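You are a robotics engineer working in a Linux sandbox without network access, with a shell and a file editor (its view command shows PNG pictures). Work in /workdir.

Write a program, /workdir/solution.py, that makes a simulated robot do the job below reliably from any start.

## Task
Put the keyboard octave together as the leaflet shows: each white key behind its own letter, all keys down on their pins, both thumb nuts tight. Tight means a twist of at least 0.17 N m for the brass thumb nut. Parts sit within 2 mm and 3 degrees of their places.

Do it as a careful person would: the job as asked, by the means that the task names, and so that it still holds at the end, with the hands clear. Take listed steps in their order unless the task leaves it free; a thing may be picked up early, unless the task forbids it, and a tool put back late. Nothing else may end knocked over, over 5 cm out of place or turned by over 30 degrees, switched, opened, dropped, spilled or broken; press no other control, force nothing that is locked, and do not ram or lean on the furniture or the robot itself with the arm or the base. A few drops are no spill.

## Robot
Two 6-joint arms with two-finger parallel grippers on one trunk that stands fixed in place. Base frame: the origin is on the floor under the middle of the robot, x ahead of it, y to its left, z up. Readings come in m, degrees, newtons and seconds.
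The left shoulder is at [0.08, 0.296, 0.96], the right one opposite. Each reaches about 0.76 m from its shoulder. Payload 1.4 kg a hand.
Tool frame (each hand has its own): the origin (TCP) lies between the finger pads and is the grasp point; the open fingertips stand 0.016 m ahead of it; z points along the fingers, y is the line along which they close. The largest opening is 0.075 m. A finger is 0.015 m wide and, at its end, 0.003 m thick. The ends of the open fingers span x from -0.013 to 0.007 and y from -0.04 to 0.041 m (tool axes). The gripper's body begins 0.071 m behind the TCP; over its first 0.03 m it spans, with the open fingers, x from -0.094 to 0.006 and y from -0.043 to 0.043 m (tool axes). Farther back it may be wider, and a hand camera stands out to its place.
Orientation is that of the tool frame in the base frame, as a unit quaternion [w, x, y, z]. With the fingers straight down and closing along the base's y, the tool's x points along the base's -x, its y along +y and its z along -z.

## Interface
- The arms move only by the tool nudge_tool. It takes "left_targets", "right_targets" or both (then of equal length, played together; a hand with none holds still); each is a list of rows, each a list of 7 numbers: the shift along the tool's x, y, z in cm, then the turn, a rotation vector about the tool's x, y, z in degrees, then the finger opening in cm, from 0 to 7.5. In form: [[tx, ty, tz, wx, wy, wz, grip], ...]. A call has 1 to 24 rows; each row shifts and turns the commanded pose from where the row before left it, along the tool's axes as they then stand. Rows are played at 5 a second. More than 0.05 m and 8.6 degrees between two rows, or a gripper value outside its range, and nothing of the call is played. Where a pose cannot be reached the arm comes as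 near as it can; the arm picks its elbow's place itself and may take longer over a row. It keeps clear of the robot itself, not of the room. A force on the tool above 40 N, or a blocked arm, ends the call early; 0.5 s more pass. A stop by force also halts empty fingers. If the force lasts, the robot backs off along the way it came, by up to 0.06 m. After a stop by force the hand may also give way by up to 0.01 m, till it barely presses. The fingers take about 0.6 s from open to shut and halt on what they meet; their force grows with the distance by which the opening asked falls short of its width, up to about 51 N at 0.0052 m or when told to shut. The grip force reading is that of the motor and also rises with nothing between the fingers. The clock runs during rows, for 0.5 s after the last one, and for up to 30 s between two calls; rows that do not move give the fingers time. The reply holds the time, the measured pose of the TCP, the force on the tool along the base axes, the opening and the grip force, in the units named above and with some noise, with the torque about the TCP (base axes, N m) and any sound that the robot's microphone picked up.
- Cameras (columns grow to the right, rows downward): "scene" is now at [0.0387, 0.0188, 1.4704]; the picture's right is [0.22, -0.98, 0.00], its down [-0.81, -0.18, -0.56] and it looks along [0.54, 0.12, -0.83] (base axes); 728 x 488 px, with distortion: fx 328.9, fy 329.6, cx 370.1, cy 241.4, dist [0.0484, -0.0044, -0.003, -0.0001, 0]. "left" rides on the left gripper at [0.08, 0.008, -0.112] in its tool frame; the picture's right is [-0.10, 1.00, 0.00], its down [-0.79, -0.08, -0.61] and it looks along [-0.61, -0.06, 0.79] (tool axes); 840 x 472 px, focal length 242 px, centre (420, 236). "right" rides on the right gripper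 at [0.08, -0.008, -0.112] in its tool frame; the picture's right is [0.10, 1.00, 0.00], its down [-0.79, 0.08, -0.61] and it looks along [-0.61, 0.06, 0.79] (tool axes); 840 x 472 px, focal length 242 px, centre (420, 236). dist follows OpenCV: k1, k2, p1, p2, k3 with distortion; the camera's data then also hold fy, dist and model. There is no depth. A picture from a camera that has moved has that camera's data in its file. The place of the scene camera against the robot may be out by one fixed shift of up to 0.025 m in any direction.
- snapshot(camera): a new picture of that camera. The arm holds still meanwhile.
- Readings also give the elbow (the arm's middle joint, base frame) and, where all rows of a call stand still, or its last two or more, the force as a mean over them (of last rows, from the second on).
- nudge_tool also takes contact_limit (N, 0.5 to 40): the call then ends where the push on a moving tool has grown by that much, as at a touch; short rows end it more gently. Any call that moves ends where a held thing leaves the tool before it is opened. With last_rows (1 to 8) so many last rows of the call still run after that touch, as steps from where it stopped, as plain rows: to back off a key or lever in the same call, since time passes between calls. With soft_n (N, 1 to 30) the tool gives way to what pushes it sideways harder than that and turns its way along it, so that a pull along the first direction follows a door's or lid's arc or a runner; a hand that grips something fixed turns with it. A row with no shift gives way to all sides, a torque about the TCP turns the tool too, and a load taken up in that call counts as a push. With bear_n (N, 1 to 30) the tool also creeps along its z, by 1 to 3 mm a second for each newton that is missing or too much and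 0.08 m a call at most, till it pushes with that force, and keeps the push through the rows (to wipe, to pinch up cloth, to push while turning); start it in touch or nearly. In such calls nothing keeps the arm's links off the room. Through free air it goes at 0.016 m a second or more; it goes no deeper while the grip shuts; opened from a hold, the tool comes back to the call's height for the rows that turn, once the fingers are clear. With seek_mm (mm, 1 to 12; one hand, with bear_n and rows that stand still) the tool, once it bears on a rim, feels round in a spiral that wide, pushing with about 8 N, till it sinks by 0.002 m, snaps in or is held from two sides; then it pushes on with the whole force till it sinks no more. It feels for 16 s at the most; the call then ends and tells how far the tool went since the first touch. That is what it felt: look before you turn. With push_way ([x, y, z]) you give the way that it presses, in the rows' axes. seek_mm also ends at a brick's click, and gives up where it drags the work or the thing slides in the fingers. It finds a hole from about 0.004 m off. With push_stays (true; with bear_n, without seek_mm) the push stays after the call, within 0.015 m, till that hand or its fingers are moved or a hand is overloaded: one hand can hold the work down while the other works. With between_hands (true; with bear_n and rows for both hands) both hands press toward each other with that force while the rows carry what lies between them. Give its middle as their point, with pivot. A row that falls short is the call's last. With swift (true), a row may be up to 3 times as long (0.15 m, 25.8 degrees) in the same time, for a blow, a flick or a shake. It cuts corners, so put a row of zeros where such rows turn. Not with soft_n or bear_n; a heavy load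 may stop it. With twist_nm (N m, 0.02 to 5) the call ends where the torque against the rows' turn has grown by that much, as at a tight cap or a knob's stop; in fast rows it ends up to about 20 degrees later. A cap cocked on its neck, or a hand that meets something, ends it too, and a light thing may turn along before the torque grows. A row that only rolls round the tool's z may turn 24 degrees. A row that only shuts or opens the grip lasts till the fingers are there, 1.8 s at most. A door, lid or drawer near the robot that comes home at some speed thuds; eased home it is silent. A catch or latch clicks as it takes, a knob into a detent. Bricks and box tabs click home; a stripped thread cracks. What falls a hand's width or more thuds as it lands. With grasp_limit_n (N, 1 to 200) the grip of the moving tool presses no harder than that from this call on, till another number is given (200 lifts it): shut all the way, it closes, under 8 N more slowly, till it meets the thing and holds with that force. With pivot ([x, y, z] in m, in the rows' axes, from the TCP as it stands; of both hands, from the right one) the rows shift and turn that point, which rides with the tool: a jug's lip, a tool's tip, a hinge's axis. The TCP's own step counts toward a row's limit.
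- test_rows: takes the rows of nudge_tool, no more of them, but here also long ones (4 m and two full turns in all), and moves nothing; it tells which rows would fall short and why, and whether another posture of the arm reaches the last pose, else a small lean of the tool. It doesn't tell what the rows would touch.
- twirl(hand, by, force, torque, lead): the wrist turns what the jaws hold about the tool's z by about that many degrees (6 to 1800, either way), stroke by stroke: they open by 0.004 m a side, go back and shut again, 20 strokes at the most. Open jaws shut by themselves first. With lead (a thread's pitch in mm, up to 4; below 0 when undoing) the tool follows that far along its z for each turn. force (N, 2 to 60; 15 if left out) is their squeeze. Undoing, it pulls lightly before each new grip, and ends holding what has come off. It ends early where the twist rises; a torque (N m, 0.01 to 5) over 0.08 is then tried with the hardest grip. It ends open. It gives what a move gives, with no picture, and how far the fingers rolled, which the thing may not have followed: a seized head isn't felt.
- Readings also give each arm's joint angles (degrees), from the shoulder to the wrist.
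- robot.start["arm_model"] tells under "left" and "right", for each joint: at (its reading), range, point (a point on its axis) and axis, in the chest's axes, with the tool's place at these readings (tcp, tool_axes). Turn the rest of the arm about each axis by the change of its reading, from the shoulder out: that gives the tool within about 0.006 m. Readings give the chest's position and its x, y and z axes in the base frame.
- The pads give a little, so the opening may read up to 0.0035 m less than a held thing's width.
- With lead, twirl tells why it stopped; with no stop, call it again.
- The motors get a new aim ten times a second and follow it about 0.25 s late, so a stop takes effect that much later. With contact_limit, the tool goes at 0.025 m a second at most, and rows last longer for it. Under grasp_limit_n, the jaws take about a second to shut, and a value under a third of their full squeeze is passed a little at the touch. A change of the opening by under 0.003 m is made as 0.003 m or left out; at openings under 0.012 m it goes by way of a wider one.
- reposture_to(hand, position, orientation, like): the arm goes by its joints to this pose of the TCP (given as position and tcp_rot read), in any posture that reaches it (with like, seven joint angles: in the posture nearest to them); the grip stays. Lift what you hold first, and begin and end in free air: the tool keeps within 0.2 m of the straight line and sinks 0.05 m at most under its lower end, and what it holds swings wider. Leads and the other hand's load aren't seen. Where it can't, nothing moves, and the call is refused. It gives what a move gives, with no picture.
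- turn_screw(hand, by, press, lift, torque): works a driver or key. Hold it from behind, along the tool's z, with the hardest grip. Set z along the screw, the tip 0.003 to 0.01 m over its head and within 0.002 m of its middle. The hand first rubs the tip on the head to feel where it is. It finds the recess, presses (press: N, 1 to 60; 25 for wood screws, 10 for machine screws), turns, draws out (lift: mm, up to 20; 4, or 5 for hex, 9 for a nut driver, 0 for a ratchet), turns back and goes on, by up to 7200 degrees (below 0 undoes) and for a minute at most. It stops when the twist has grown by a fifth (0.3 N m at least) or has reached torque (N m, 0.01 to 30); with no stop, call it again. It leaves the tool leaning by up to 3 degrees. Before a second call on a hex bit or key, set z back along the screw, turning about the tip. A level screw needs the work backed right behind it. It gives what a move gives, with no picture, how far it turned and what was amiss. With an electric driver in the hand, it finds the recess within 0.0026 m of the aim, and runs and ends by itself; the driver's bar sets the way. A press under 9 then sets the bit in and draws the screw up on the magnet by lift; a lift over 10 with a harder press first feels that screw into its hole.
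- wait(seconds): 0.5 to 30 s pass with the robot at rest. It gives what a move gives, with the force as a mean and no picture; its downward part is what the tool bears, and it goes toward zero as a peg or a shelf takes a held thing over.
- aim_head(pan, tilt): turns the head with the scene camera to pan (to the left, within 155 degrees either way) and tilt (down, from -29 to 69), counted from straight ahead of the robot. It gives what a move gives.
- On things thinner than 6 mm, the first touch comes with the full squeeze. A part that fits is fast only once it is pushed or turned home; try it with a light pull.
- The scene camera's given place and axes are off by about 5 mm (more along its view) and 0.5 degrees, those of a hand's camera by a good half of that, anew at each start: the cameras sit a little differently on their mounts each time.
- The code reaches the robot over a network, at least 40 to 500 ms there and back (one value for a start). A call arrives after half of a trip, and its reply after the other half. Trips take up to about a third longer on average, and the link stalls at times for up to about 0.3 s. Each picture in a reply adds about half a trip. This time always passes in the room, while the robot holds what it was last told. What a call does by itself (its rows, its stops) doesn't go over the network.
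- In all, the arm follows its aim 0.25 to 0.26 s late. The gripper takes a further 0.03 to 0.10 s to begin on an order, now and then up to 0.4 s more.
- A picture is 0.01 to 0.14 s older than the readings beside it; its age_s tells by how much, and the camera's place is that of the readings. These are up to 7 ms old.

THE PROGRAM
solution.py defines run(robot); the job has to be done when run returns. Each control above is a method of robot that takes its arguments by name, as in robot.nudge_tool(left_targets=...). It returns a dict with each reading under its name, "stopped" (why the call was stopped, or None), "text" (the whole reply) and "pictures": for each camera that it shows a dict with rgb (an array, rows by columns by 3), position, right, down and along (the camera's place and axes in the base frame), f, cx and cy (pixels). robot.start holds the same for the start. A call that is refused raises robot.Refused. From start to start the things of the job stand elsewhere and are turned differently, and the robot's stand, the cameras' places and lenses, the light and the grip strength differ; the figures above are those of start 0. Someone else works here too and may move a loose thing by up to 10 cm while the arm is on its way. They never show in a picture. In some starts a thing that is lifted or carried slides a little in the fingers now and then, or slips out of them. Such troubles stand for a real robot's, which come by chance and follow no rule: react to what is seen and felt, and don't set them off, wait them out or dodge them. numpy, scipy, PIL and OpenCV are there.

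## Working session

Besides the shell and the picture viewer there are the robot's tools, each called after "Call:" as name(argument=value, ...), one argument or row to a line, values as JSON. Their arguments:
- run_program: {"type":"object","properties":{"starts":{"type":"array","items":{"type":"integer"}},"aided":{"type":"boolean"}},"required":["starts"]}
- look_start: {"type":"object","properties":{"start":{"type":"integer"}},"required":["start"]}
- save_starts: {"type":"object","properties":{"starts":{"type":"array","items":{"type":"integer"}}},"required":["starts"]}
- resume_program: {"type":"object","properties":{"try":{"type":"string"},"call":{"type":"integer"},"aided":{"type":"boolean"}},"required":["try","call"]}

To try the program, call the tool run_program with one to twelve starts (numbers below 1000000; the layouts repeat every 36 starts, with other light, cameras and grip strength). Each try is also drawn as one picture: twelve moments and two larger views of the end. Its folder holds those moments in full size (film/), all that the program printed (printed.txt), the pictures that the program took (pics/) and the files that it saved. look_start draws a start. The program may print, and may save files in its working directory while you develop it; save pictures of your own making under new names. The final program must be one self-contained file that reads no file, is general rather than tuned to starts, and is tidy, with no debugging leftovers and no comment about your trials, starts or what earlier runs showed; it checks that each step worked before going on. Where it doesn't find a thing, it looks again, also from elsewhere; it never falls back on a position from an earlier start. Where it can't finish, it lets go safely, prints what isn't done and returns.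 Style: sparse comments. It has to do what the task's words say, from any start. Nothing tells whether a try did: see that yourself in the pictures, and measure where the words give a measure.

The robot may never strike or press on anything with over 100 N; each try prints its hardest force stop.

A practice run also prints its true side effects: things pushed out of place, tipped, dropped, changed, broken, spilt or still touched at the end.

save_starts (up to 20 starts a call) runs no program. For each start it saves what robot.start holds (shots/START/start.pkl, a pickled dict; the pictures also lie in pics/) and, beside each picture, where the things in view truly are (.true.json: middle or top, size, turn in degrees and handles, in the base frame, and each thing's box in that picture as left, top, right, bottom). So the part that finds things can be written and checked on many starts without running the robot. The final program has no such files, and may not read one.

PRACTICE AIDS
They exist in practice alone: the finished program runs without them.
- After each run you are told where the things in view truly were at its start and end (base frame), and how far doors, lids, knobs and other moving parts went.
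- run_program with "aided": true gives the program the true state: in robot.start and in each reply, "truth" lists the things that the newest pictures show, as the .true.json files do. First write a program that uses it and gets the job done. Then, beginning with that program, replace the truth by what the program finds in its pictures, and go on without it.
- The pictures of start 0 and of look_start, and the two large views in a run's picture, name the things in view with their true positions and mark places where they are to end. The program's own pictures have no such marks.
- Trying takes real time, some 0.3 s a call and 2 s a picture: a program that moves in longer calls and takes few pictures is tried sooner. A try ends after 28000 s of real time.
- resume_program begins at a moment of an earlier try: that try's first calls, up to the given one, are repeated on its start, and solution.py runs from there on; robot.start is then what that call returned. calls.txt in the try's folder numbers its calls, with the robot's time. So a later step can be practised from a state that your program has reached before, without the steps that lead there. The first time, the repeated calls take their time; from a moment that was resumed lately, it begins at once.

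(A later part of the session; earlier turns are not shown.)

```bash
cd /workdir; sed -n 1,400p src/j_job.py
```

```text
# ---------------------------------------------------------------- the job

TIP = np.array([6.0, 0.0, 17.0])
PARKED = np.array([-78.0, 6.0, 92.0, 70.0, 90.0, 0.0])
OUTLOOKS = [(-30, 0, 150, 0, 15, 75), (-50, 40, 130, -25, 25, 30), (-60, -40, 130, 25, 5, 75), (-20, 20, 125, -10, 35, 14),
            (-70, 0, 170, 40, 10, 50), (-50, 0, 130, -40, 10, 75)]
IN_HAND = np.r_[2.0, 0.5, 2.0, np.radians([0.5, 2.0, 0.5])]
DETOURS = [(0, 0), (0, 0), (-0.9, 0), (0.9, 0), (0, 0.8), (0, -0.8), (-1.8, 0), (1.8, 0), (-1, 1), (1, -1), (-1, -1), (1, 1)]
ON_STUDS = ("cheek", "rail", "nut")
RASTER = np.c_[np.interp(range(22), [0, 3, 17, 21], [0, 1, -1, 0]), np.r_[np.resize([1, 1, -1, -1], 20), 0, 0]]
STROKE_PACE = np.array([2.0, 2.5, 4.0, 7.0, 9.0, 16.0])
NUT_GAP, THREAD, TWIST = 40.0, 1.0, 0.32
NEAREST = 450.0  # x to which the frame is drawn
OUTWARD = 0.7  # mm by which a stud lies farther out than it seems when only the keys beside it show


class Mislaid(Trouble):
    """A thing is not where it was thought to be."""


class Absent(Mislaid):
    """A part that was fitted doesn't show on its seat."""


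def flat(t):
    """The nearest pose that lies level on the table."""
    return shift(*t[:2, 3], TABLE) @ turn(z=heading(t))


def fitting(kind):
    """The part's first hole, a point at its other end, the heights at which these meet something,
    and the height at which the fingers let go."""
    if kind == "cheek":
        return (0, 0, 0), (DOWEL_X - STUD_X, 0, 0), STUD_TOP - BOARD, 18.5, 8.0
    if kind == "rail":
        return (-STUD_Y, 0, 0), (STUD_Y, 0, 0), STUD_TOP - CHEEK_TOP, STUD_TOP - CHEEK_TOP, 3.0
    if kind == "nut":
        return (0, 0, 0), (0, 0, 0), STUD_TOP - RAIL_TOP, 0.0, 0.0
    return (0, 0, 0), (-75 if kind == "black" else -120, 0, 0), PIN_TOP - FELT, 16.0, 6.8 if kind == "F" else 0.5


class Hand(Arm):
    """An arm at work on the bench."""

    def __init__(self, robot, name, bench):
        super().__init__(robot, name)
        self.bench, self.parked, self.frame_fix = bench, False, EYE
        self.target = self.held = self.grasp = self.origin = None

    def points(self):
        out = hand_points(self, max(self.opening, self.grip))
        return out if self.held is None else np.vstack([out, apply(self.held.local, hull_points(self.held.kind))])

    def travel(self, goal):
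        """Goes to a pose or to joint readings, raised by the shoulder as far as it takes to clear everything."""
        end = goal if goal.ndim == 1 else self.joints(goal, 1.0)
        if end is None:
            raise Trouble(f"the {self.name} arm can't reach its goal")
        relief, points, lift = self.bench.relief(), self.points(), np.zeros(6)
        way = np.linspace(self.q, end, 30)
        while lift[1] > -24 and relief.room(np.array([self.model(q + lift) for q in way]), points, 2).min() < 10:
            lift[1] -= 1.5
        self.parked, self.load = False, np.zeros(6)
        self.swing(*([way[0] + lift, end + lift, end] if lift.any() else [end]))
        self.check_hold()

    def park(self):
        if not self.parked:
            self.swing(self.q - [0, np.clip((980 - self.pose[2, 3]) / 8, 0, 22), 0, 0, 0, 0], PARKED)
            self.parked = True

    def widest(self, goal, openings):
        """The first of these openings at which the hand has room at a pose."""
        relief = self.bench.relief(self.target)
        return next((o for o in openings if relief.room(goal[None], hand_points(self, o + 3))[0] > 0), openings[-1])

    def calibrate(self):
        """Learns the errors of the arm and its camera from pictures of the fingers and the bare frame."""
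        frame, shots, sights, agreeing = self.bench.frame, [], [], 0
        centre = frame.world[:3, 3]
        bearing = np.degrees(np.arctan2(*(centre - self.chain.points[0])[1::-1]))
        for x, y, z, yaw, tilt, opening in OUTLOOKS:
            goals = (shift(*centre) @ turn(z=0.6 * bearing) @ shift(x - back, y, z) @ grip_axes(yaw, tilt) for back in range(0, 300, 20))
            end = next((q for q in map(self.joints, goals) if q is not None), None)
            if end is not None:
                self.grip, self.parked = opening, False
                self.swing(end)
                shots.append((*self.look((20, 4)), self.q, self.opening))
        if len(shots) < 4:
            raise Trouble("the frame is out of reach")
        fit_mount(self, [(shot[0], shot[4]) for shot in shots])
        for view, tool, hand, q, _ in shots:
            tool.local = tool.prior = self.model(q)
            find_hand(view, tool, frame, [hand], (17, 3.2) if len(sights) < 2 else (5, 1.2))
            fit([(view, [frame], [hand])], (2, 1.5, 1.5))
            if frame.score > 0.7:
                sights.append((q, tool))
                agreeing = fit_arm(self, sights)
        self.park()
        if agreeing < 4:
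            raise Mislaid(f"the {self.name} camera doesn't make out the frame")

    def locate(self, part, reach):
        """Looks at a part on the table and ties the arm's model to it."""
        view, tool, hand = self.look()
        tool.sigma, expected, others, found = None, part.middle, self.bench.things(part), []
        screens = [hand] + [other for other in others if other is self.bench.frame]
        for size in (reach, 1.9 * reach):
            spans = [(size, 1.25 * size / reach)] * 2 + [(0, 0)] * 3 + [(0.6 * size * (len(alike(part.kind)) < 3), 1.2 * size / reach)]
            for flip in [EYE] + [reversal(part.kind)] * (part.kind == "black" and reach > 5):
                seen = Part(part.kind, part.local @ flip)
                seen.sigma = np.r_[8, 8, 0.3 * reach + 1, np.radians([0.4, 0.4, 8])]
                find(view, seen, [], screens, spans)
                found.append((seen.score - 0.05 * (size > reach), flip is EYE, seen))
            _, straight, seen = max(found, key=lambda item: item[0])
            if seen.score > 0.8:
                break
        if seen.score < 0.6 or seen.seen < 12:
            self.bench.doubts.append(expected)
            raise Mislaid(f"the {describe(part.kind)} is not where it was")
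        error = expected - seen.middle
        self.fix, part.local = shift(*error) @ self.fix, shift(*error) @ seen.local
        if part.kind in LETTERS and view.shows(apply(seen.world, [(DOT_X, 0, 17)]), [hand])[0]:
            misses = hue_misses(view, seen, LETTERS)
            if misses[LETTERS.index(part.kind)] > misses.min() + 10:
                raise Mislaid(f"the {describe(part.kind)} has another key's dot")
        return straight

    def pick(self, part, grasp):
        """Takes a part from the table. It is False if the part turns out to lie the other way round."""
        goal, self.fix, self.target = part.world @ grasp.pose, EYE, part
        self.grip = self.widest(shift(z=35) @ goal, [60, 45, grasp.width + 12])
        self.travel(shift(z=40) @ goal)
        if not self.locate(part, 15):
            return False
        self.grip = self.widest(part.world @ grasp.pose, grasp.width + np.array([20, 15, 10]))
        self.move(shift(z=max(16, 32 - grasp.tip)) @ part.world @ grasp.pose, pace=15)
        self.locate(part, 4)
        goal = part.world @ grasp.pose
        self.move(shift(z=12) @ goal, goal, pace=8)
        self.settle(goal, TIP, (2, 1.5, 0.9, 1.5, 1.5, 1.5), tries=6)
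        self.squeeze(0)
        x, _, z = (inv(self.pose @ inv(grasp.pose)) @ part.world)[:3, 3]
        self.bench.loose.remove(part)
        self.held, self.grasp = Part(part.kind, inv(grasp.pose) @ shift(x, 0, z)), grasp
        self.origin = part.world, self.fix
        self.check_hold()
        self.rise(30)
        self.held.merit = 1.0
        self.find_held(*self.look())
        if abs((grasp.pose @ self.held.local)[2, 3]) > 5.5:
            raise Mislaid(f"the {describe(part.kind)} sits badly in the fingers")
        return True

    def grips(self):
        return abs(self.opening + 1 - self.grasp.width) < 3

    def check_hold(self):
        if self.held is not None and not self.grips():
            kind, self.held = self.held.kind, None
            raise Mislaid(f"the {describe(kind)} is not between the fingers")

    def find_held(self, view, tool, hand, least=0.45):
        """Finds how the part lies in the fingers, and searches if it has slid.

        A black key merges with the dark slot under it, so its first sighting stands till its front has plainly moved."""
        self.check_hold()
        held, sigma, found, screens = self.held, tool.sigma, [], [hand, self.bench.frame]
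        dark, firm = held.kind == "black", 0.01 if held.parent else np.array([0.35, 1, 0.35, 1, 0.4, 1])
        held.parent, tool.sigma, front = tool, None, [(-76.5, 0, 0), (-71.5, 0, 27.8)]
        x, _, z, _, pitch, _ = twist(self.grasp.pose @ held.local)
        start, before = inv(self.grasp.pose) @ untwist(np.array([x, 0, z, 0, pitch, 0])), view.pixels(apply(held.world, front))
        for reach, handicap in ((0, 0), (6, 0.035), (22, 0.08)):
            held.local, held.sigma = (held.local, IN_HAND * firm) if dark and not reach else (start, IN_HAND)
            held.prior = held.local
            if reach:
                find(view, held, [], screens, [(reach, 1.25), (0, 0), (0.6 * reach, 1.5), (0, 0), (reach, 2), (0, 0)])
                moved = np.abs(view.pixels(apply(held.world, front)) - before)[:, 1].min() > 2.5
                handicap += dark * (0.06 if moved else 0.4)
            else:
                fit([(view, [held], screens)], (3, 2, 1.5))
            found.append((held.score - handicap, held.local))
            if reach and max(score for score, _ in found) > 0.85 * held.merit:
                break
        held.score, held.local = max(found, key=lambda item: item[0])
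        held.merit, tool.sigma = max(held.score, 0.9 * held.merit), sigma
        if held.score < least - 0.1 * dark:
            raise Trouble(f"the {describe(held.kind)} can't be made out in the fingers")

    def let_go(self):
        self.held = None
        self.relax()
        self.squeeze(self.grasp.width + 5)
        self.rise(36, 10)

    def touch_down(self, place, push):
        """Lowers the held part to a pose on the table, aiming deeper by push. It tells the pose that it has then."""
        self.travel(shift(z=35) @ place @ inv(self.held.local))
        self.find_held(*self.look(), least=0.0)
        goal, middle = place @ inv(self.held.local), apply(self.held.local, middle_of(self.held.kind))
        self.move(shift(z=12) @ goal, pace=10)
        self.settle(shift(z=12) @ goal, middle, (2, 2, 3, 1, 1, 1), tries=5)
        self.move(shift(z=-push) @ goal, pace=5, learn=False)
        return self.pose @ self.held.local

    def set_down(self, place, anyhow=False):
        kind, lying = self.held.kind, self.touch_down(place, 4)
        if apply(lying, middle_of(kind))[2] > TABLE + 7.5 and not anyhow:
            self.bench.ground = self.bench.ground & ~footprint(Part(kind, place))
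            raise Mislaid(f"something lies where the {describe(kind)} was to go")
        self.bench.loose.append(Part(kind, flat(lying)))
        self.let_go()

    def turn_over(self, place):
        """Leans a tipped part on its next face, and draws the lower finger out from under it."""
        kind, lying = self.held.kind, self.touch_down(place, 9)
        self.bench.loose.append(Part(righted(kind), flat(lying @ inv(leaning(kind)))))
        self.held, tool = None, self.pose
        self.squeeze(self.grasp.width + 10)
        self.move(shift(*unit(tool[:3, 2] * [1, 1, 0]) * -20 * abs(tool[2, 1])) @ tool, pace=4, learn=False)
        self.rise(45, 10)

    def withdraw(self):
        """Lays what is held where it came from, and takes the open fingers clear."""
        if self.held is not None and self.grips():
            self.rise(np.clip(TABLE + 85 - (self.pose @ self.held.local)[2, 3], 1, 70), 8)
            place, self.fix = self.origin
            self.set_down(place, True)
        elif not self.parked:
            self.held = None
            self.squeeze(max(self.grip, self.opening + 6))
            self.rise(40)

    def drag(self, part, first, last):
        """Draws a part nearer with the shut fingers on its top."""
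        self.grip, self.fix, self.target = 50, EYE, part
        spot = apply(inv(part.world) @ first, TIP)
        self.travel(shift(z=30) @ first)
        self.locate(part, 15)
        first = shift(*apply(part.world, spot) - apply(first, TIP)) @ first
        self.squeeze(0)
        self.move(shift(z=6) @ first, pace=10)
        self.settle(shift(z=6) @ first, TIP, (2, 2, 2, 3, 3, 3), tries=5)
        self.move(shift(z=-8) @ first, pace=6, learn=False)
        self.follow([self.joints(shift(z=-8) @ between(first, last, s), 0.0) for s in paces(first, last, 10, True)], learn=False)
        self.rise(35)

    def sight(self, wide=False, screens=()):
        """Looks at the frame and what is held, and ties the arm's model to the frame."""
        view, tool, hand = self.look((4.0, 0.8) if wide else (2.0, 0.4))
        frame, guess, found = self.bench.frame, tool.local, []
        screens = [hand, *screens] + ([] if self.held is None else [Node(self.held.local, self.held.shape, tool, margin=1.0)])
        for reach in (0, 7.5, 15)[wide:]:
            seen = Node(frame.world, frame.shape, sigma=np.r_[3, 3, 3, np.radians([0.5, 0.5, 1])])
            tool.local, tool.sigma, sigma = guess, None, tool.sigma
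            if reach:
                find(view, seen, [], screens, [(reach, 1.25), (reach, 1.25), (4, 2), (0, 0), (0, 0), (reach / 6, 1.2)])
            tool.local = tool.prior = frame.world @ inv(seen.world) @ guess
            tool.sigma, bodies = sigma, self.bench.bodies()
            fit([(view, bodies, screens)], (4, 2.5, 1.5, 1.5))
            found.append((np.average([b.score for b in bodies], weights=[b.seen + 0.01 for b in bodies]), tool.local))
            if found[-1][0] > (0.78 if reach else 0.87):
                break
        frame.score, tool.local = max(found, key=lambda item: item[0])
        if frame.score < 0.6:
            raise Mislaid("the frame is not where it was")
        self.frame_fix = self.fix = tool.local @ inv(self.pose) @ self.fix
        if self.held is not None:
            self.find_held(view, tool, hand)
        return view, hand

    def align(self, place, point, scale, glide=False, rounds=5):
        """Brings a point of the held part to where it is when the part has this pose."""
        for _ in range(rounds):
            goal, at = place @ inv(self.held.local), apply(self.held.local, point)
            if np.abs(self.miss(goal, at, scale, glide)[0]).max() < 1.3:
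                return
            if np.abs(self.miss(goal, at, (3, 3, 4, 2.5, 2.5, 2.5))[0]).max() > 1:
                self.move(goal, pace=6, learn=False)
            self.settle(goal, at, scale, glide, 2 * rounds)
            self.sight()

    def spot(self, point, seat):
        """How far a point of the held part is from its place."""
        return apply(inv(seat) @ self.pose @ self.held.local, point) - point

    def work_down(self, place, hole, end=None):
        """Lowers the held part to a pose, and rubs it about under a light push while one of its holes catches."""
        rub, point = [], apply(place, hole)
        outward = unit((point - self.chain.points[0]) * [1, 1, 0])
        for size in (4, -5, 6, -6, 0):
            goal = place @ inv(self.held.local)
            self.follow(self.path([goal], 2.5) + self.reachable([move @ goal for move in rub]), learn=False)
            self.sight()
            if self.spot(hole, place)[2] > 2.8:
                rub = [shift(*size * slow * outward + 4 * fast * np.cross(UP, outward)) for slow, fast in RASTER]
            elif end is not None and self.spot(end, place)[2] > 2.8:
                rub = [shift(*size / 2 * slow * place[:3, 0]) @ about(point, turn(z=1.6 * fast)) for slow, fast in RASTER]
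            else:
                return True
        return False

    def thread(self, seat):
        """Gets the held part's first hole over its pin."""
        kind = self.held.kind
        hole, _, meets, _, _ = fitting(kind)
        lean, depth = about(hole, turn(y=-3.0 * (kind == "rail"))), 8.5 if kind == "nut" else 5.0
        self.fix = self.frame_fix
        self.travel(seat @ shift(z=meets + 14) @ lean @ inv(self.held.local))
        self.sight(wide=True)
        for x, y in DETOURS:
            arc, touch = self.arc(apply(self.held.local, hole)), seat @ shift(x, y, meets) @ lean
            self.align(shift(*arc * 3 / arc[2]) @ touch, hole, (0.5, 0.42, 1.2, 1.2, 1.2, 0.7), True)
            self.dip(apply(self.held.local, hole), seat[2, 3] + meets - 3)
            if kind in ON_STUDS:
                self.work_down(shift(z=-depth) @ touch, hole)
            else:
                if self.spot(hole, seat)[2] < meets - 0.8:
                    self.lower(shift(z=-depth) @ touch @ inv(self.held.local), apply(self.held.local, hole), 1.5, 6)
                self.sight()
            spot = self.spot(hole, seat)
            if spot[2] < meets - depth + (2.8 if kind == "nut" else 2.5) and np.abs(spot[:2]).max() < 4:
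                return
            self.move(shift(z=4.5) @ touch @ inv(self.held.local), pace=5, learn=False)
            self.sight()
        raise Trouble(f"the {describe(kind)} doesn't go onto its pin")

    def pass_ledge(self, seat, hole, end=None):
        """Works the held part past the shoulders of its studs. If it stays caught, it is lifted and centred anew."""
        ledge = SHANK_TOP - (inv(self.bench.frame.world) @ seat)[2, 3]
        if max(self.spot(point, seat)[2] for point in (hole, end or hole)) < ledge - 3.2:
            return True
        if self.work_down(seat @ shift(z=ledge - 6), hole, end):
            return True
        self.move(seat @ shift(z=ledge + 3) @ inv(self.held.local), pace=5, learn=False)
        self.sight()
        self.align(seat @ shift(z=ledge + 3), hole, (0.5, 0.5, 1.5, 1.0, 1.0, 0.5), rounds=2)
        return False

    def seat(self, seat):
        """Turns the threaded part about its pin till it is in line, and lowers it."""
        kind = self.held.kind
        hole, end, _, meets, rest = fitting(kind)
        length = end[0] - hole[0]
        lean = shift(z=-8) @ about(hole, turn(y=-2.4)) if kind == "rail" else EYE
        for side in (0, 0, 0.7, -0.7, 1.4, -1.4):
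            if kind == "cheek" and not self.pass_ledge(seat, hole):
                continue
            x, y, _ = np.clip(self.spot(hole, seat), -1.2, 1.2) * (kind != "rail")
            lined = seat @ shift(x, y) @ about(hole, turn(z=np.degrees((side - y) / length)))
            if self.spot(end, seat)[2] > meets - 2.5 or kind not in ON_STUDS:
                self.align(lined @ shift(z=meets + 2.5) @ lean, hole, (1.6, 1.0, 1.5, 1.3, 1.0, np.degrees(0.5 / abs(length))), rounds=3)
            if kind in ON_STUDS and self.spot(end, seat)[2] > meets - 4 and not self.work_down(lined @ shift(z=meets - 6), hole, end):
                continue
            if kind == "rail" and not self.pass_ledge(lined, hole, end):
                continue
            self.lower(lined @ shift(z=rest) @ inv(self.held.local), apply(self.held.local, hole))
            self.sight()
            if max(self.spot(hole, seat)[2], self.spot(end, seat)[2]) < {"cheek": 14.0, "F": 9.8}.get(kind, 7.5):
                return
        raise Trouble(f"the {describe(kind)} doesn't go down")

    def insert(self, seat):
        kind = self.held.kind
        aimed = seat @ shift(y=OUTWARD * (kind == "cheek") * np.sign((inv(self.bench.frame.world) @ seat)[1, 3]))
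        self.thread(aimed)
        if kind != "nut":
            self.seat(aimed)

    def inspect(self, kind, seat, wide=False):
        """The pose of the part fitted last against its seat."""
        part, seated, others = Part(kind, seat), Part(kind, seat), self.bench.bodies()[:-1]
        part.sigma, seated.sigma = np.r_[1, 1, 4, np.radians([1, 3, 1])], 2 * PLAY
        view, hand = self.sight(wide, [Node(seat, part.shape, margin=3.0)])
        fit([(view, [seated], others + [hand])], (2, 1.5))
        find(view, part, others, [hand], [(0, 0), (0, 0), (10, 1), (0, 0), (5, 1), (0, 0)])
        if seated.score > part.score - {"nut": 0.0, "black": 0.16}.get(kind, 0.1):
            part = seated
        lying = inv(seat) @ part.world
        if part.score < 0.5 or lying[2, 3] < -4:
            raise Absent(f"the {describe(kind)} is not on its seat")
        return lying

    def press(self, point):
        """Pushes down on a point with the shut fingers."""
        yaw = heading(self.bench.frame.world)
        ways = [(aside, tilt) for aside in (0, -20, 20, -40, 40) for tilt in range(12, 50, 6)]
        goals = np.array([finger_pose(*point, yaw + aside, tilt) for aside, tilt in ways])
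        goal = goals[np.argmin(strain(self, goals, 0) + [abs(aside) / 60 + tilt / 40 for aside, tilt in ways])]
        self.travel(shift(z=30) @ goal)
        self.sight(wide=True)
        self.squeeze(0)
        self.move(shift(z=16) @ goal, pace=12)
        self.settle(shift(z=16) @ goal, TIP, (2, 1, 2, 3, 3, 3), tries=6)
        self.move(shift(z=-16) @ goal, pace=5, learn=False)
        self.move(shift(z=36) @ goal, pace=12)

    def confirm(self, kind, seat):
```

```bash
cd /workdir; sed -n 401,740p src/j_job.py
```

```text
        """Makes sure that the part fitted last is down, and presses it if it isn't."""
        hole, end = fitting(kind)[:2]
        self.grip, self.fix, wide = 60, self.frame_fix, self.parked
        if wide:
            self.travel(shift(z=np.random.default_rng().uniform(25, 40)) @ seat @ self.grasp.pose)
        for attempt in range(4):
            self.squeeze(60)
            heights = apply(self.inspect(kind, seat, wide), [hole, end])[:, 2]
            if heights.max() < (2.0 if kind in ON_STUDS else 1.5) + 0.5 * attempt:
                return
            spot = np.add(hole, np.subtract(end, hole) * (0.3 if heights[0] > heights[1] else 0.6))
            self.press(apply(seat, (*spot[:2], np.vstack(SHAPES[kind].corners)[:, 2].max())))
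        raise Trouble(f"the {describe(kind)} stays up")

    def span(self, seat, grasp, relief):
        """The widest range of turns about a stud that the hand can make with this grasp, from its counterclockwise end."""
        turns = np.arange(110, -111, -5)
        tools = np.array([seat @ turn(z=a) @ grasp.pose for a in turns])
        free = np.minimum(self.slack(tools), self.slack(shift(z=30) @ tools)) > 6
        free &= relief.room(shift(z=8) @ tools, hand_points(self, NUT_GAP)) > 0
        runs = np.split(turns, np.nonzero(np.diff(free))[0] + 1)[int(not free[0])::2]
        return max(runs, key=len, default=turns[:1])

    def stroke(self, place, first, last, haste, **options):
        """Turns the hand about the upright axis of a place, as fast as the joints keep to it."""
        turns = np.linspace(first, last, int(abs(last - first) / 4) + 2)
        path = np.array(self.reachable([place @ turn(z=a) @ self.grasp.pose for a in turns]))
        rows = np.r_[0, np.cumsum(np.abs(np.diff(path, axis=0) / STROKE_PACE).max(1)) / haste]
        count = int(rows[-1]) + 2
        marks = np.r_[0.4, np.arange(1.0, count), count - np.array([0.45, 0.12, 0])] / count * rows[-1]
        self.follow(np.array([np.interp(marks, rows, q) for q in path.T]).T, False, swift=True, **options)

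    def twist_at(self, place):
        """The clockwise twist about the upright axis of a place, with the friction of the joints."""
        return self.moment[2] + np.cross((self.pose - place)[:3, 3] / 1000, self.force)[2]

    def wrench(self, place, last, idle):
        """Turns the held nut on in small steps, and tells how much twist it has taken beyond the idle one."""
        now, felt = heading(inv(place) @ self.pose @ inv(self.grasp.pose)), [0.0, 0.0]
        for angle in np.arange(now - 2.5, max(last, now - 45), -2.5):
            q, onward = self.reachable([place @ turn(z=a) @ self.grasp.pose for a in (angle, angle - 1)])
            self.play([self.lead(q, np.sign(onward - q))] * 4)
            felt = sorted(felt + [(self.twist_at(place) - idle) * self.grips()])
            if felt[-2] > TWIST:
                break
        self.relax()
        return felt[-2]

    def tighten(self, seat, grasp, first, last):
        """Turns a nut down stroke by stroke, till it lies on the rail and takes the twist."""
        self.grasp, self.grip, self.fix, idle = grasp, NUT_GAP, self.frame_fix, [0.1]
        self.travel(seat @ shift(z=28) @ turn(z=first) @ grasp.pose)
        height = self.inspect("nut", seat, True)[2, 3]
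        self.move(seat @ shift(z=height + 2) @ turn(z=first) @ grasp.pose, pace=10)
        astray = False
        for count in range(int(9 * 360 / (first - last))):
            if count % 4 == 0 or astray:
                height = self.inspect("nut", seat)[2, 3]
            place = seat @ shift(z=max(height - 0.5, 0))
            self.settle(place @ turn(z=first) @ grasp.pose, TIP, (1.8, 1.8, 1.5, 2, 2, 6), tries=3)
            self.squeeze(0)
            if not self.grips():
                raise Mislaid("the thumb nut is not between the fingers")
            try:
                self.stroke(place, first, last, 1.0 if height > 1.2 else 0.75, twist_nm=0.25)
                idle.append(self.twist_at(place))
            except Stopped:
                if self.wrench(place, last, np.median(idle)) > 0.75 * TWIST:
                    break
            reached = inv(place) @ self.pose @ inv(grasp.pose)
            astray = np.linalg.norm(reached[:2, 3]) > 2.5
            height = max(height - (first - last) / 360 * THREAD, 0)
            self.squeeze(NUT_GAP)
            self.stroke(seat @ shift(z=height + 1), heading(reached), first, 1.4)
        else:
            raise Trouble("the thumb nut doesn't get tight")
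        self.squeeze(NUT_GAP)
        height = self.inspect("nut", seat)[2, 3]
        self.rise(36)
        if height > 2:
            raise Trouble("the thumb nut jams before it is down")

    def pull_frame(self, goal):
        """Slides the bare frame to a pose, holding it by two of its front pins."""
        frame, self.fix = self.bench.frame, self.frame_fix
        grasp = self.grasp = pinch(self, [frame.world, goal])[1]
        self.grip = 62
        self.travel(shift(z=45) @ frame.world @ grasp.pose)
        self.sight(wide=True)
        self.move(shift(z=14) @ frame.world @ grasp.pose, pace=10)
        self.sight()
        self.move(frame.world @ grasp.pose, pace=6)
        self.settle(frame.world @ grasp.pose, TIP, (1.5, 1.5, 0.8, 2, 2, 1.5))
        self.squeeze(0)
        if self.grips():
            self.haul(goal @ inv(frame.world) @ self.pose)
        self.squeeze(62)
        self.rise(45)


def pinch(arm, places):
    """The cost and the grasp with which an arm holds the frame best at all these places."""
    grasps = [Grasp(-48.5, FELT + 1.8, tilt, 50.6) for tilt in range(8, 50, 4)]
    return min(((strain(arm, np.array(places) @ g.pose, g.width).max() + g.cost, g) for g in grasps), key=lambda item: item[0])


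def describe(kind):
    names = {"black": "black key", "cheek": "cheek block", "rail": "stop rail", "nut": "thumb nut"}
    return names.get(base(kind), f"key {base(kind)}")


class Job:
    def __init__(self, robot):
        self.robot, self.bench, self.done, self.absences = robot, Bench(), 0, 0
        self.last, self.failed = None, []
        self.hands = [Hand(robot, name, self.bench) for name in ("left", "right")]

    def only(self, hand):
        for other in self.hands:
            if other is not hand:
                other.park()
        return hand

    def scene(self):
        picture = self.robot.snapshot(camera="scene")["pictures"]["scene"]
        return View(picture, Node(self.bench.head_fix @ camera_pose(picture)))

    def survey(self):
        """Finds the frame and the parts anew."""
        bench, (pan, tilt) = self.bench, self.robot.start["head pan, tilt"]
        self.only(None)
        bench.memory, bench.loose, before = bench.loose, [], bench.frame and bench.frame.world
        for aside in (0, 15, -15):
            if aside:
                self.robot.aim_head(pan=pan + aside, tilt=tilt)
            chart = Chart(self.scene())
            if not bench.find_frame(chart):
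                continue
            first = bench.table is None
            if first:
                bench.level(chart.view, [bench.frame])
                bench.find_table(chart)
            bench.find_parts(chart)
            if first:
                bench.level(chart.view, bench.things(bench.leaflet))
                bench.find_table(chart)
                bench.find_ground(chart)
            if not bench.missing():
                break
        if aside:
            self.robot.aim_head(pan=pan, tilt=tilt)
        if bench.table is None:
            raise Trouble("the frame is not to be seen")
        if before is not None and np.linalg.norm((bench.frame.world - before)[:3, 3]) > 4:
            for hand in self.hands:
                hand.frame_fix = EYE

    def scan(self, kinds):
        """Looks the table over with the hand cameras till parts of these kinds show."""
        for hand, bearing in [(hand, side * angle) for angle in (-25, 0, 20) for hand, side in zip(self.hands, (1, -1))]:
            self.only(hand).fix, hand.grip = EYE, 75
            hand.travel(shift(*hand.chain.points[0][:2], TABLE) @ turn(z=bearing) @ shift(430, 0, 200) @ grip_axes(0, 25))
            view, _, screen = hand.look()
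            self.bench.find_parts(Chart(view, [screen]))
            if all(kinds.count(kind) <= sum(base(part.kind) == kind for part in self.bench.loose) for kind in kinds):
                return True
        return False

    def calibrate(self, hand):
        before = self.bench.frame.world
        self.only(hand).calibrate()
        if not self.bench.find_frame(Chart(self.scene())) or np.linalg.norm((self.bench.frame.world - before)[:3, 3]) > 4:
            raise Mislaid("the frame has been moved")
        return True

    def planner(self, kind, relief, ground, parking=False):
        for hand in self.hands:
            hand.fix = EYE
        holds = [(hand, grasp) for hand in self.hands for grasp in grasps_of(kind)]
        for hand, grasp in holds:
            stages = [stage for other, tried, stage in self.failed if hand is other and np.allclose(grasp.pose, tried)]
            grasp.cost, grasp.seating = grasp.cost + 1.5 * stages.count("pick"), 2.0 * stages.count("seat")
        return Planner(holds, kind, relief, ground, parking)

    def carry(self, part, leg, seat):
        """Does one leg of a part's way, to a resting place or to its seat."""
        _, hand, grasp, part.local, place = leg
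        self.failed.append([hand, grasp.pose, "pick"])
        if self.only(hand).pick(part, grasp):
            if place is None:
                self.failed[-1][2] = "seat"
                self.fit(hand, seat)
            elif place[2, 2] < 0.9:
                hand.turn_over(place)
            else:
                hand.set_down(place)
        self.failed.pop()

    def fit(self, hand, seat):
        options = seat @ alike(hand.held.kind)
        tools = options @ hand.grasp.pose
        seat = options[np.argmin(strain(hand, tools, hand.grasp.width) + hand.stretch(tools))]
        hand.insert(seat)
        self.bench.count(self.done + 1)
        self.last = hand, inv(self.bench.frame.world) @ seat
        hand.let_go()

    def fit_next(self):
        bench = self.bench
        _, kind, seat = bench.todo[0]
        seat, legs = bench.frame.world @ seat, []
        parts = sorted((part for part in bench.loose if base(part.kind) == kind), key=lambda part: part.middle[0])
        parts = [part for part in parts if part.kind in TIPPED] or parts
        if not parts:
            if self.scan([kind]):
                return
            raise Mislaid(f"no {describe(kind)} is to be seen")
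        planners = [self.planner(part.kind, bench.relief(part), bench.ground) for part in parts]
        for part, planner in zip(parts, planners):
            leg = planner.carry(part.world, seat)
            legs += [(part, leg)] if leg else []
            if leg and leg[0] < 4:
                break
        if legs:
            return self.carry(*min(legs, key=lambda item: item[1][0]), seat)
        for part, planner in zip(parts, planners):
            way = planner.drag(part.world)
            if way:
                self.only(way[0]).drag(part, *way[1:])
                return self.survey()
        raise Trouble(f"the {describe(kind)} is out of reach")

    def finish(self):
        """Sees the part fitted last home."""
        (kind, seat), (hand, turned), frame = self.bench.fitted[-1], self.last, self.bench.frame.world
        if kind != "nut":
            return self.only(hand).confirm(kind, frame @ turned)
        relief = self.bench.relief()
        options = [(arm.span(frame @ seat, grasp, relief), arm, grasp) for arm in self.hands for grasp in grasps_of(kind) if grasp.final]
        turns, hand, grasp = max(options, key=lambda option: len(option[0]) - 8 * option[2].cost)
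        if len(turns) < 8:
            raise Trouble("the thumb nut is out of reach")
        self.only(hand).tighten(frame @ seat, grasp, turns[0], turns[-1])
        self.survey()

    def advance(self):
        """Takes the next step with the part whose turn it is. It is True once that part is home."""
        if len(self.bench.fitted) == self.done:
            return self.fit_next()
        try:
            self.finish()
        except Absent:
            self.absences += 1
            if self.absences % 2 == 0:
                self.bench.count(self.done)
            raise
        self.done, self.absences, self.failed = self.done + 1, 0, []
        return True

    def fetch_frame(self):
        """Clears a lane and draws the frame within easy reach of both arms."""
        bench, options = self.bench, []
        here = bench.frame.world
        if here[0, 3] > NEAREST + 15 and bench.missing():
            self.scan([kind for _, kind, _ in bench.todo])
        for x in np.r_[np.arange(NEAREST, here[0, 3] - 15, 6.0), here[0, 3]]:
            goal = Part("frame", shift(x - here[0, 3]) @ here)
            lane = widen(Relief.patch(np.vstack([apply(t, goal.shape.corners[0]) for t in (here, goal.world)])), 6)
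            blockers = [p for p in bench.loose if x < here[0, 3] and Relief.sample(lane, p.world[None], hull_points(p.kind))[0].any()]
            if x == here[0, 3] or bench.table[footprint(goal)].all():
                options.append((((x + 10 - NEAREST) / 25) ** 2 + 2 * len(blockers), goal, lane, blockers))
        for _, goal, lane, blockers in sorted(options, key=lambda option: option[0]):
            for part in sorted(blockers, key=lambda item: item.kind != "rail")[:1]:
                seat = next(seat for _, kind, seat in bench.todo if kind == base(part.kind))
                planner = self.planner(part.kind, bench.relief(part, [goal]), bench.ground & ~widen(lane, 6), True)
                leg = planner.carry(part.world, goal.world @ seat, bench.relief(part))
                if leg:
                    return self.carry(part, leg, None)
            if not blockers:
                if goal.world[0, 3] == here[0, 3]:
                    return True
                self.only(min(self.hands, key=lambda hand: pinch(hand, [here, goal.world])[0])).pull_frame(goal.world)
                self.survey()
                return bench.frame.world[0, 3] < goal.world[0, 3] + 12

    def persist(self, step, *arguments):
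        """Repeats a step till it is done, and looks round again after each trouble."""
        troubles, upset = 0, False
        for _ in range(30):
            try:
                if upset:
                    for hand in self.hands:
                        hand.withdraw()
                    self.survey()
                upset = False
                if step(*arguments):
                    return
            except Trouble as trouble:
                troubles, upset = troubles + 1, True
                if troubles > 8:
                    raise
                print(f"Looking again: {trouble}.")
        raise Trouble("a step doesn't come to an end")

    def prepare(self):
        for hand in self.hands:
            hand.resume()
        self.survey()
        for hand in self.hands:
            self.persist(self.calibrate, hand)
        self.persist(self.fetch_frame)

    def assemble(self):
        while self.done < len(seats()):
            self.persist(self.advance)
        self.only(None)

    def give_up(self):
        for hand in self.hands:
            for action in (hand.withdraw, hand.withdraw, hand.park):
                with suppress(Trouble):
                    action()


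def run(robot):
    job = Job(robot)
    try:
        job.prepare()
        job.assemble()
        print("The keyboard octave is together, and both thumb nuts are tight.")
    except Trouble as trouble:
        job.give_up()
        print(f"Stopped because {trouble}. Not done: {', '.join(name for name, _, _ in seats()[job.done:])}.")
```

```bash
cd /workdir; cat dev/main.py; cat dev/sub.py; cat dev/lib0.py | head -60; ls runs | tail -5; ls runs/* | head -30
```

```text
import sys,glob,types,pickle,time,os,traceback
os.environ['OMP_NUM_THREADS']='1'
sys.path.insert(0,'/workdir/dev')
S=types.ModuleType('sol'); sys.modules['sol']=S
for _f in sorted(glob.glob('/workdir/src/*.py')): exec(compile(open(_f).read(),_f,'exec'),S.__dict__)
import numpy as np, cv2
from lib0 import Log
np.set_printoptions(suppress=True,linewidth=220,precision=2)
_src=open('/workdir/dev/dv.py').read(); exec(_src[_src.index('def tw('):_src.index('def sheet(')],S.__dict__); tw=S.tw
class G: n=0; t=0; depth=0; out=None; last=None; seat=None; t0=time.time(); pics=True; job=None; fr=None
def say(*a):
    if G.out is None: G.out=open('trace.txt','a')
    print('%4d %4.0f'%(G.n,G.t),' '*G.depth,*a,file=G.out,flush=True)
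class L2(Log):
    def put(s,name,kw,r):
        Log.put(s,name,kw,r); G.n+=name!='start'; G.t=r.get('t',G.t)
        if r.get('stopped'): say('STOPPED',r['stopped'])
        for line in r.get('text','').splitlines():
            if any(w in line.lower() for w in ('sound','heard','out of reach')): say('TEXT',line[:200])
_fit=S.fit
def fit(scenes,*a):
    G.last=scenes[0]
    if len(scenes[0][1])>1 or getattr(scenes[0][1][0],'shape',None) is S.SHAPES['frame']: G.fr=scenes[0]
    return _fit(scenes,*a)
S.fit=fit
def overlay(tag):
    if G.pics and G.last:
        sc=G.last
        if tag.startswith('sight') and G.fr is not sc and G.fr[0] is sc[0]: sc=(sc[0],list(G.fr[1])+list(sc[1])[:len(sc[1])==1 and hasattr(sc[1][0],'kind')],sc[2][:1])
        e=S.Edges(*sc); e.search(1.5)
        if len(e.uv)>3: cv2.imwrite('d%04d_%s.jpg'%(G.n,tag),S.draw(e,2,flip=G.last[0].size[0]>800),[1,88])
def wrapm(cls,name,before=None,after=None,pic=False):
    f=getattr(cls,name)
    def g(self,*a,**k):
        if before: say(name,before(self,*a,**k))
        G.depth+=1; n=G.n
        try: r=f(self,*a,**k)
        except Exception as e:
            G.depth-=1; say(name,'RAISED',repr(e))
            if pic: overlay(name+'X')
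            raise
        G.depth-=1
        if after:
            x=after(self,r,*a,**k)
            if x is not None: say(name+'=',x)
        if pic: overlay(name)
        return r
    setattr(cls,name,g)
def rel(h): return '' if h.held is None or G.seat is None else '%s'%tw(S.inv(G.seat)@h.pose@h.held.local)
def P(p): return '%s(%d,%d,%d)%.2f'%(p.kind,*p.middle[:2],S.heading(p.world),p.merit)
def setseat(h,seat): G.seat=seat; return h.held.kind
def setfix(h,*a): G.fix=h.fix; return ''
H,J=S.Hand,S.Job
wrapm(J,'survey',None,lambda j,r:'frame %s %.2f '%(tw(j.bench.frame.world)[[0,1,5]],j.bench.frame.score)+' '.join(map(P,j.bench.loose))+' missing %s'%j.bench.missing())
wrapm(J,'carry',lambda j,part,leg,seat:'%s %s cost %.1f tilt %d at %s -> %s'%(P(part),leg[1].name,leg[0],leg[2].tilt,S.apply(leg[2].pose,S.TIP).round(),None if leg[4] is None else tw(leg[4])[[0,1,5]].round()),lambda j,r,*a:'%s real %.0f'%(r,time.time()-G.t0))
wrapm(H,'calibrate',None,lambda h,r:'%s off %s base %s'%(h.name,h.offsets,tw(h.base)))
wrapm(H,'locate',None,lambda h,r,part,reach:'%.2f/%d fix %s yaw %.1f'%(G.last[1][0].score,G.last[1][0].seen,h.fix[:3,3],S.heading(part.world)),True)
wrapm(H,'pick',None,lambda h,r,*a:r and 'open %.1f score %.2f in hand %s'%(h.opening,h.held.score,tw(h.grasp.pose@h.held.local)),True)
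wrapm(H,'thread',setseat)
wrapm(H,'seat',lambda h,*s:'')
wrapm(H,'sight',None,lambda h,r,*a,**k:'%s fr %.2f'%(rel(h),h.bench.frame.score)+('' if h.held is None else ' held %.2f %s'%(h.held.score,tw(h.grasp.pose@h.held.local)[[0,2,4]])),True)
for m in("dip","lower"): wrapm(S.Arm,m,None,lambda h,r,*a,**k:'%s %s'%(r,rel(h)) if h.held is not None else None)
wrapm(H,'inspect',None,lambda h,r,*a:'%s %.2f'%(tw(r),G.last[1][0].score),True)
for m in('press','drag','pull_frame','set_down'): wrapm(H,m,lambda h,*a:h.name)
wrapm(S.Arm,'haul',lambda h,g:'open %.1f'%h.opening,lambda h,r,g:tw(S.inv(g)@h.pose))
def save(job):
    r=job.robot
    for o in [job]+job.hands: o.robot=None
    keep=[h.reply for h in job.hands]
    for h in job.hands: h.reply={k:v for k,v in h.reply.items() if k!='pictures'}
    pickle.dump((job,G.n),open('ck%04d.pkl'%G.n,'wb'))
    for o in [job]+job.hands: o.robot=r
    say('checkpoint',G.n,len(job.bench.todo))
def restore(robot,path):
    job,G.n=pickle.load(open(path,'rb')); r=L2(robot)
    for o in [job]+job.hands: o.robot=r
    return job
_p=J.persist
def persist(self,*a): _p(self,*a); save(self)
J.persist=persist
def guarded(f):
    try: f()
    except Exception as e: say(traceback.format_exc()); print('ENDED',repr(e))
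def reshape(job):
    b=job.bench; b.frame.shape=S.frame_shape()
    for k,s in b.fitted: b.frame.shape.join(S.SHAPES[k],s)
    for p in b.loose: p.shape=S.SHAPES[p.kind]
    return job
_c=S.Arm.call
def call(self,*a,**k):
    if G.n>G.limit: raise SystemError('call limit')
    return _c(self,*a,**k)
S.Arm.call=call; G.limit=1e9
def record(name):
    f=getattr(H,name)
    def g(self,*a,**k):
        try: return f(self,*a,**k)
        finally:
            b=self.bench
            pickle.dump(dict(n=G.n,what=name,tool=self.pose,mount=self.mount,open=self.opening,frame=b.frame.world,fitted=list(b.fitted),loose=[(q.kind,q.world) for q in b.loose],
                held=None if self.held is None else (self.held.kind,self.held.local),grasp=self.grasp and self.grasp.pose,width=self.grasp and self.grasp.width,hand=self.name,seat=G.seat,score=(b.frame.score,self.held and self.held.score)),open('views.pkl','ab'))
    setattr(H,name,g)
for _n in('sight','locate','pick'): record(_n)
def views(run,base=0):
    from lib0 import load
    d=rundir(run); L=load(d); f=open(d+'/views.pkl','rb'); out=[]
    while 1:
        try: o=pickle.load(f)
        except EOFError: return out
        ps=list(L[o['n']-base][2]['pictures'].values()) if o['n']-base<len(L) else []
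        if ps and ps[0]['file']: o['p']=ps[0]; out.append(o)
def scene_of(o):
    tool=S.Node(o['tool']); v=S.View(dict(o['p'],rgb=cv2.imread(o['p']['file'])[:,:,::-1].copy()),S.Node(o['mount'],parent=tool))
    fr=S.Part('frame',o['frame']); fr.shape=S.frame_shape()
    for k,s in o['fitted']: fr.shape.join(S.SHAPES[k],s)
    return v,tool,S.Node(S.EYE,S.hand_shape(o['open']),tool,margin=1.5),fr
wrapm(H,'work_down',lambda h,p,*a:'%.1f'%(S.inv(G.seat)@p)[2,3],lambda h,r,*a:r)
wrapm(H,'tighten',lambda h,seat,g,a,b:'%s tilt %d %d..%d'%(h.name,g.tilt,a,b),lambda h,r,*a:'real %.0f'%(time.time()-G.t0))
wrapm(H,'wrench',None,lambda h,r,place,last,idle:'%.2f idle %.2f at %.0f'%(r,idle,S.heading(S.inv(place)@h.pose@S.inv(h.grasp.pose))))
wrapm(H,'stroke',None,lambda h,r,place,a,b,*x,**k:'%s tq %.2f open %.1f'%(tw(S.inv(place@S.turn(z=b))@h.pose@S.inv(h.grasp.pose)),h.twist_at(place),h.opening))
wrapm(J,'scan',lambda j,k:j.bench.missing(),lambda j,r,k:' '.join(map(P,j.bench.loose)))
wrapm(H,'withdraw',None,None)
def main(robot):
    job=S.Job(L2(robot)); G.job=job
    try: job.prepare(); job.assemble(); print('DONE real %.0f'%(time.time()-G.t0))
    except S.Trouble as e: say(traceback.format_exc()); print('GAVE UP at',job.done,e); job.give_up()
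    except Exception as e: say(traceback.format_exc()); print('CRASH at',job.done,repr(e))
def rundir(run):
    a=str(run).split('.'); return glob.glob('/workdir/runs/%03d_start%s'%(int(a[0]),a[1] if a[1:] else '*'))[0]
def sub(p,a,b,n=1):
    p='/workdir/src/'+p; s=open(p).read(); assert a in s,(p,a); open(p,'w').write(s.replace(a,b,n))
def rep(p,a,b,new):
    p='/workdir/src/'+p; s=open(p).read(); i=s.index(a); j=s.index(b,i+1) if b else len(s); open(p,'w').write(s[:i]+new+s[j:])
import numpy as np, time, pickle, os
from scipy.spatial.transform import Rotation as Rot
def q2R(q): return Rot.from_quat([q[1],q[2],q[3],q[0]]).as_matrix()
def R2q(R):
    q=Rot.from_matrix(R).as_quat(); return [q[3],q[0],q[1],q[2]]
def rv(v): return Rot.from_rotvec(v).as_matrix()
def logR(R): return Rot.from_matrix(R).as_rotvec()
def Rz(a): return rv([0,0,np.radians(a)])
def Ry(a): return rv([0,np.radians(a),0])
def Rx(a): return rv([np.radians(a),0,0])
DOWN=np.diag([-1.,1,-1])
def ori(yaw,tilt): return Rz(yaw)@Ry(-tilt)@DOWN
J=[0,1,3,4,5,6]
class Kin:
    def __init__(s,m,chest):
        s.at=np.array(m['at'])[J]; s.rng=np.array(m['range'])[J]
        s.pt=np.array(m['point'])[J]+chest; s.ax=np.array(m['axis'],float)[J]; s.ax/=np.linalg.norm(s.ax,axis=1)[:,None]
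        s.tcp=np.array(m['tcp'])+chest
        u,_,vt=np.linalg.svd(np.array(m['tool_axes']).T); s.R=u@vt
    def fk(s,q,jac=False):
        R=np.eye(3);t=np.zeros(3);A=[];P=[]
        for i in range(6):
            A.append(R@s.ax[i]);P.append(R@s.pt[i]+t)
            r=rv(s.ax[i]*np.radians(q[i]-s.at[i])); t=t+R@(s.pt[i]-r@s.pt[i]); R=R@r
        p=R@s.tcp+t
        if jac:
            A=np.array(A);P=np.array(P)
            return p,R@s.R,np.vstack([np.cross(A,p-P).T,A.T])
        return p,R@s.R
    def ik(s,p,R,q0=None):
        q=np.array(s.at if q0 is None else q0,float)
        for i in range(60):
            pp,RR,Jm=s.fk(q,True)
            e=np.r_[p-pp,0.2*logR(R@RR.T)]; Jm[3:]*=0.2
            if np.linalg.norm(e)<1e-5: break
            d=np.linalg.solve(Jm.T@Jm+1e-5*np.eye(6),Jm.T@e); d*=min(1,0.4/np.abs(d).max())
            q=np.clip(q+np.degrees(d),s.rng[:,0],s.rng[:,1])
        return q,np.linalg.norm(e)
class Arm:
    def __init__(s,robot,h):
        s.r=robot;s.h=h;st=robot.start
        s.kin=Kin(st['arm_model'][h],np.array(st['chest position'])) if 'arm_model' in st else None
        s.read(st); s.cp=s.p.copy(); s.cR=s.R.copy(); s.g=s.open*100
    def read(s,r):
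        h=s.h; s.last=r
        s.p=np.array(r[h+'_position']); s.R=q2R(r[h+'_tcp_rot']); s.open=r[h+'_opening']; s.f=np.array(r[h+'_force']); s.q=np.array(r[h+'_joint angles'])[J]
    def rows(s,p,R,g=None,step=0.03,astep=7,n=None):
        if g is not None: s.g=g
        g=min(7.5,s.g)
        w=logR(s.cR.T@R); d=p-s.cp
        if n is None: n=int(max(1,np.ceil(np.linalg.norm(d)/step),np.ceil(np.degrees(np.linalg.norm(w))/astep)))
        out=[]
        for i in range(n):
            out.append([*(100*s.cR.T@d/n),*np.degrees(w/n),g]); s.cR=s.cR@rv(w/n)
        s.cp=np.array(p,float); s.cR=R.copy()
        return [[float(x) for x in r] for r in out]
    def go(s,p,R,g=None,step=0.03,still=0,n=None,**kw):
        rows=s.rows(np.array(p,float),R,g,step,n=n)+[[0,0,0,0,0,0,float(min(7.5,s.g))]]*still
        for i in range(0,len(rows),24):
            t=time.time()
032_start15
032_start17
032_start18
032_start19
032_start20
runs/003_start4:
pics

runs/004_start5:
calls.txt
film
film.png
pics
printed.txt
solution.py

runs/005_start5:
calls.txt
film
film.png
log.pkl
pics
printed.txt
solution.py

runs/006_start5:
calls.txt
film
film.png
log.pkl
pics
printed.txt
solution.py

runs/007_start5:
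```

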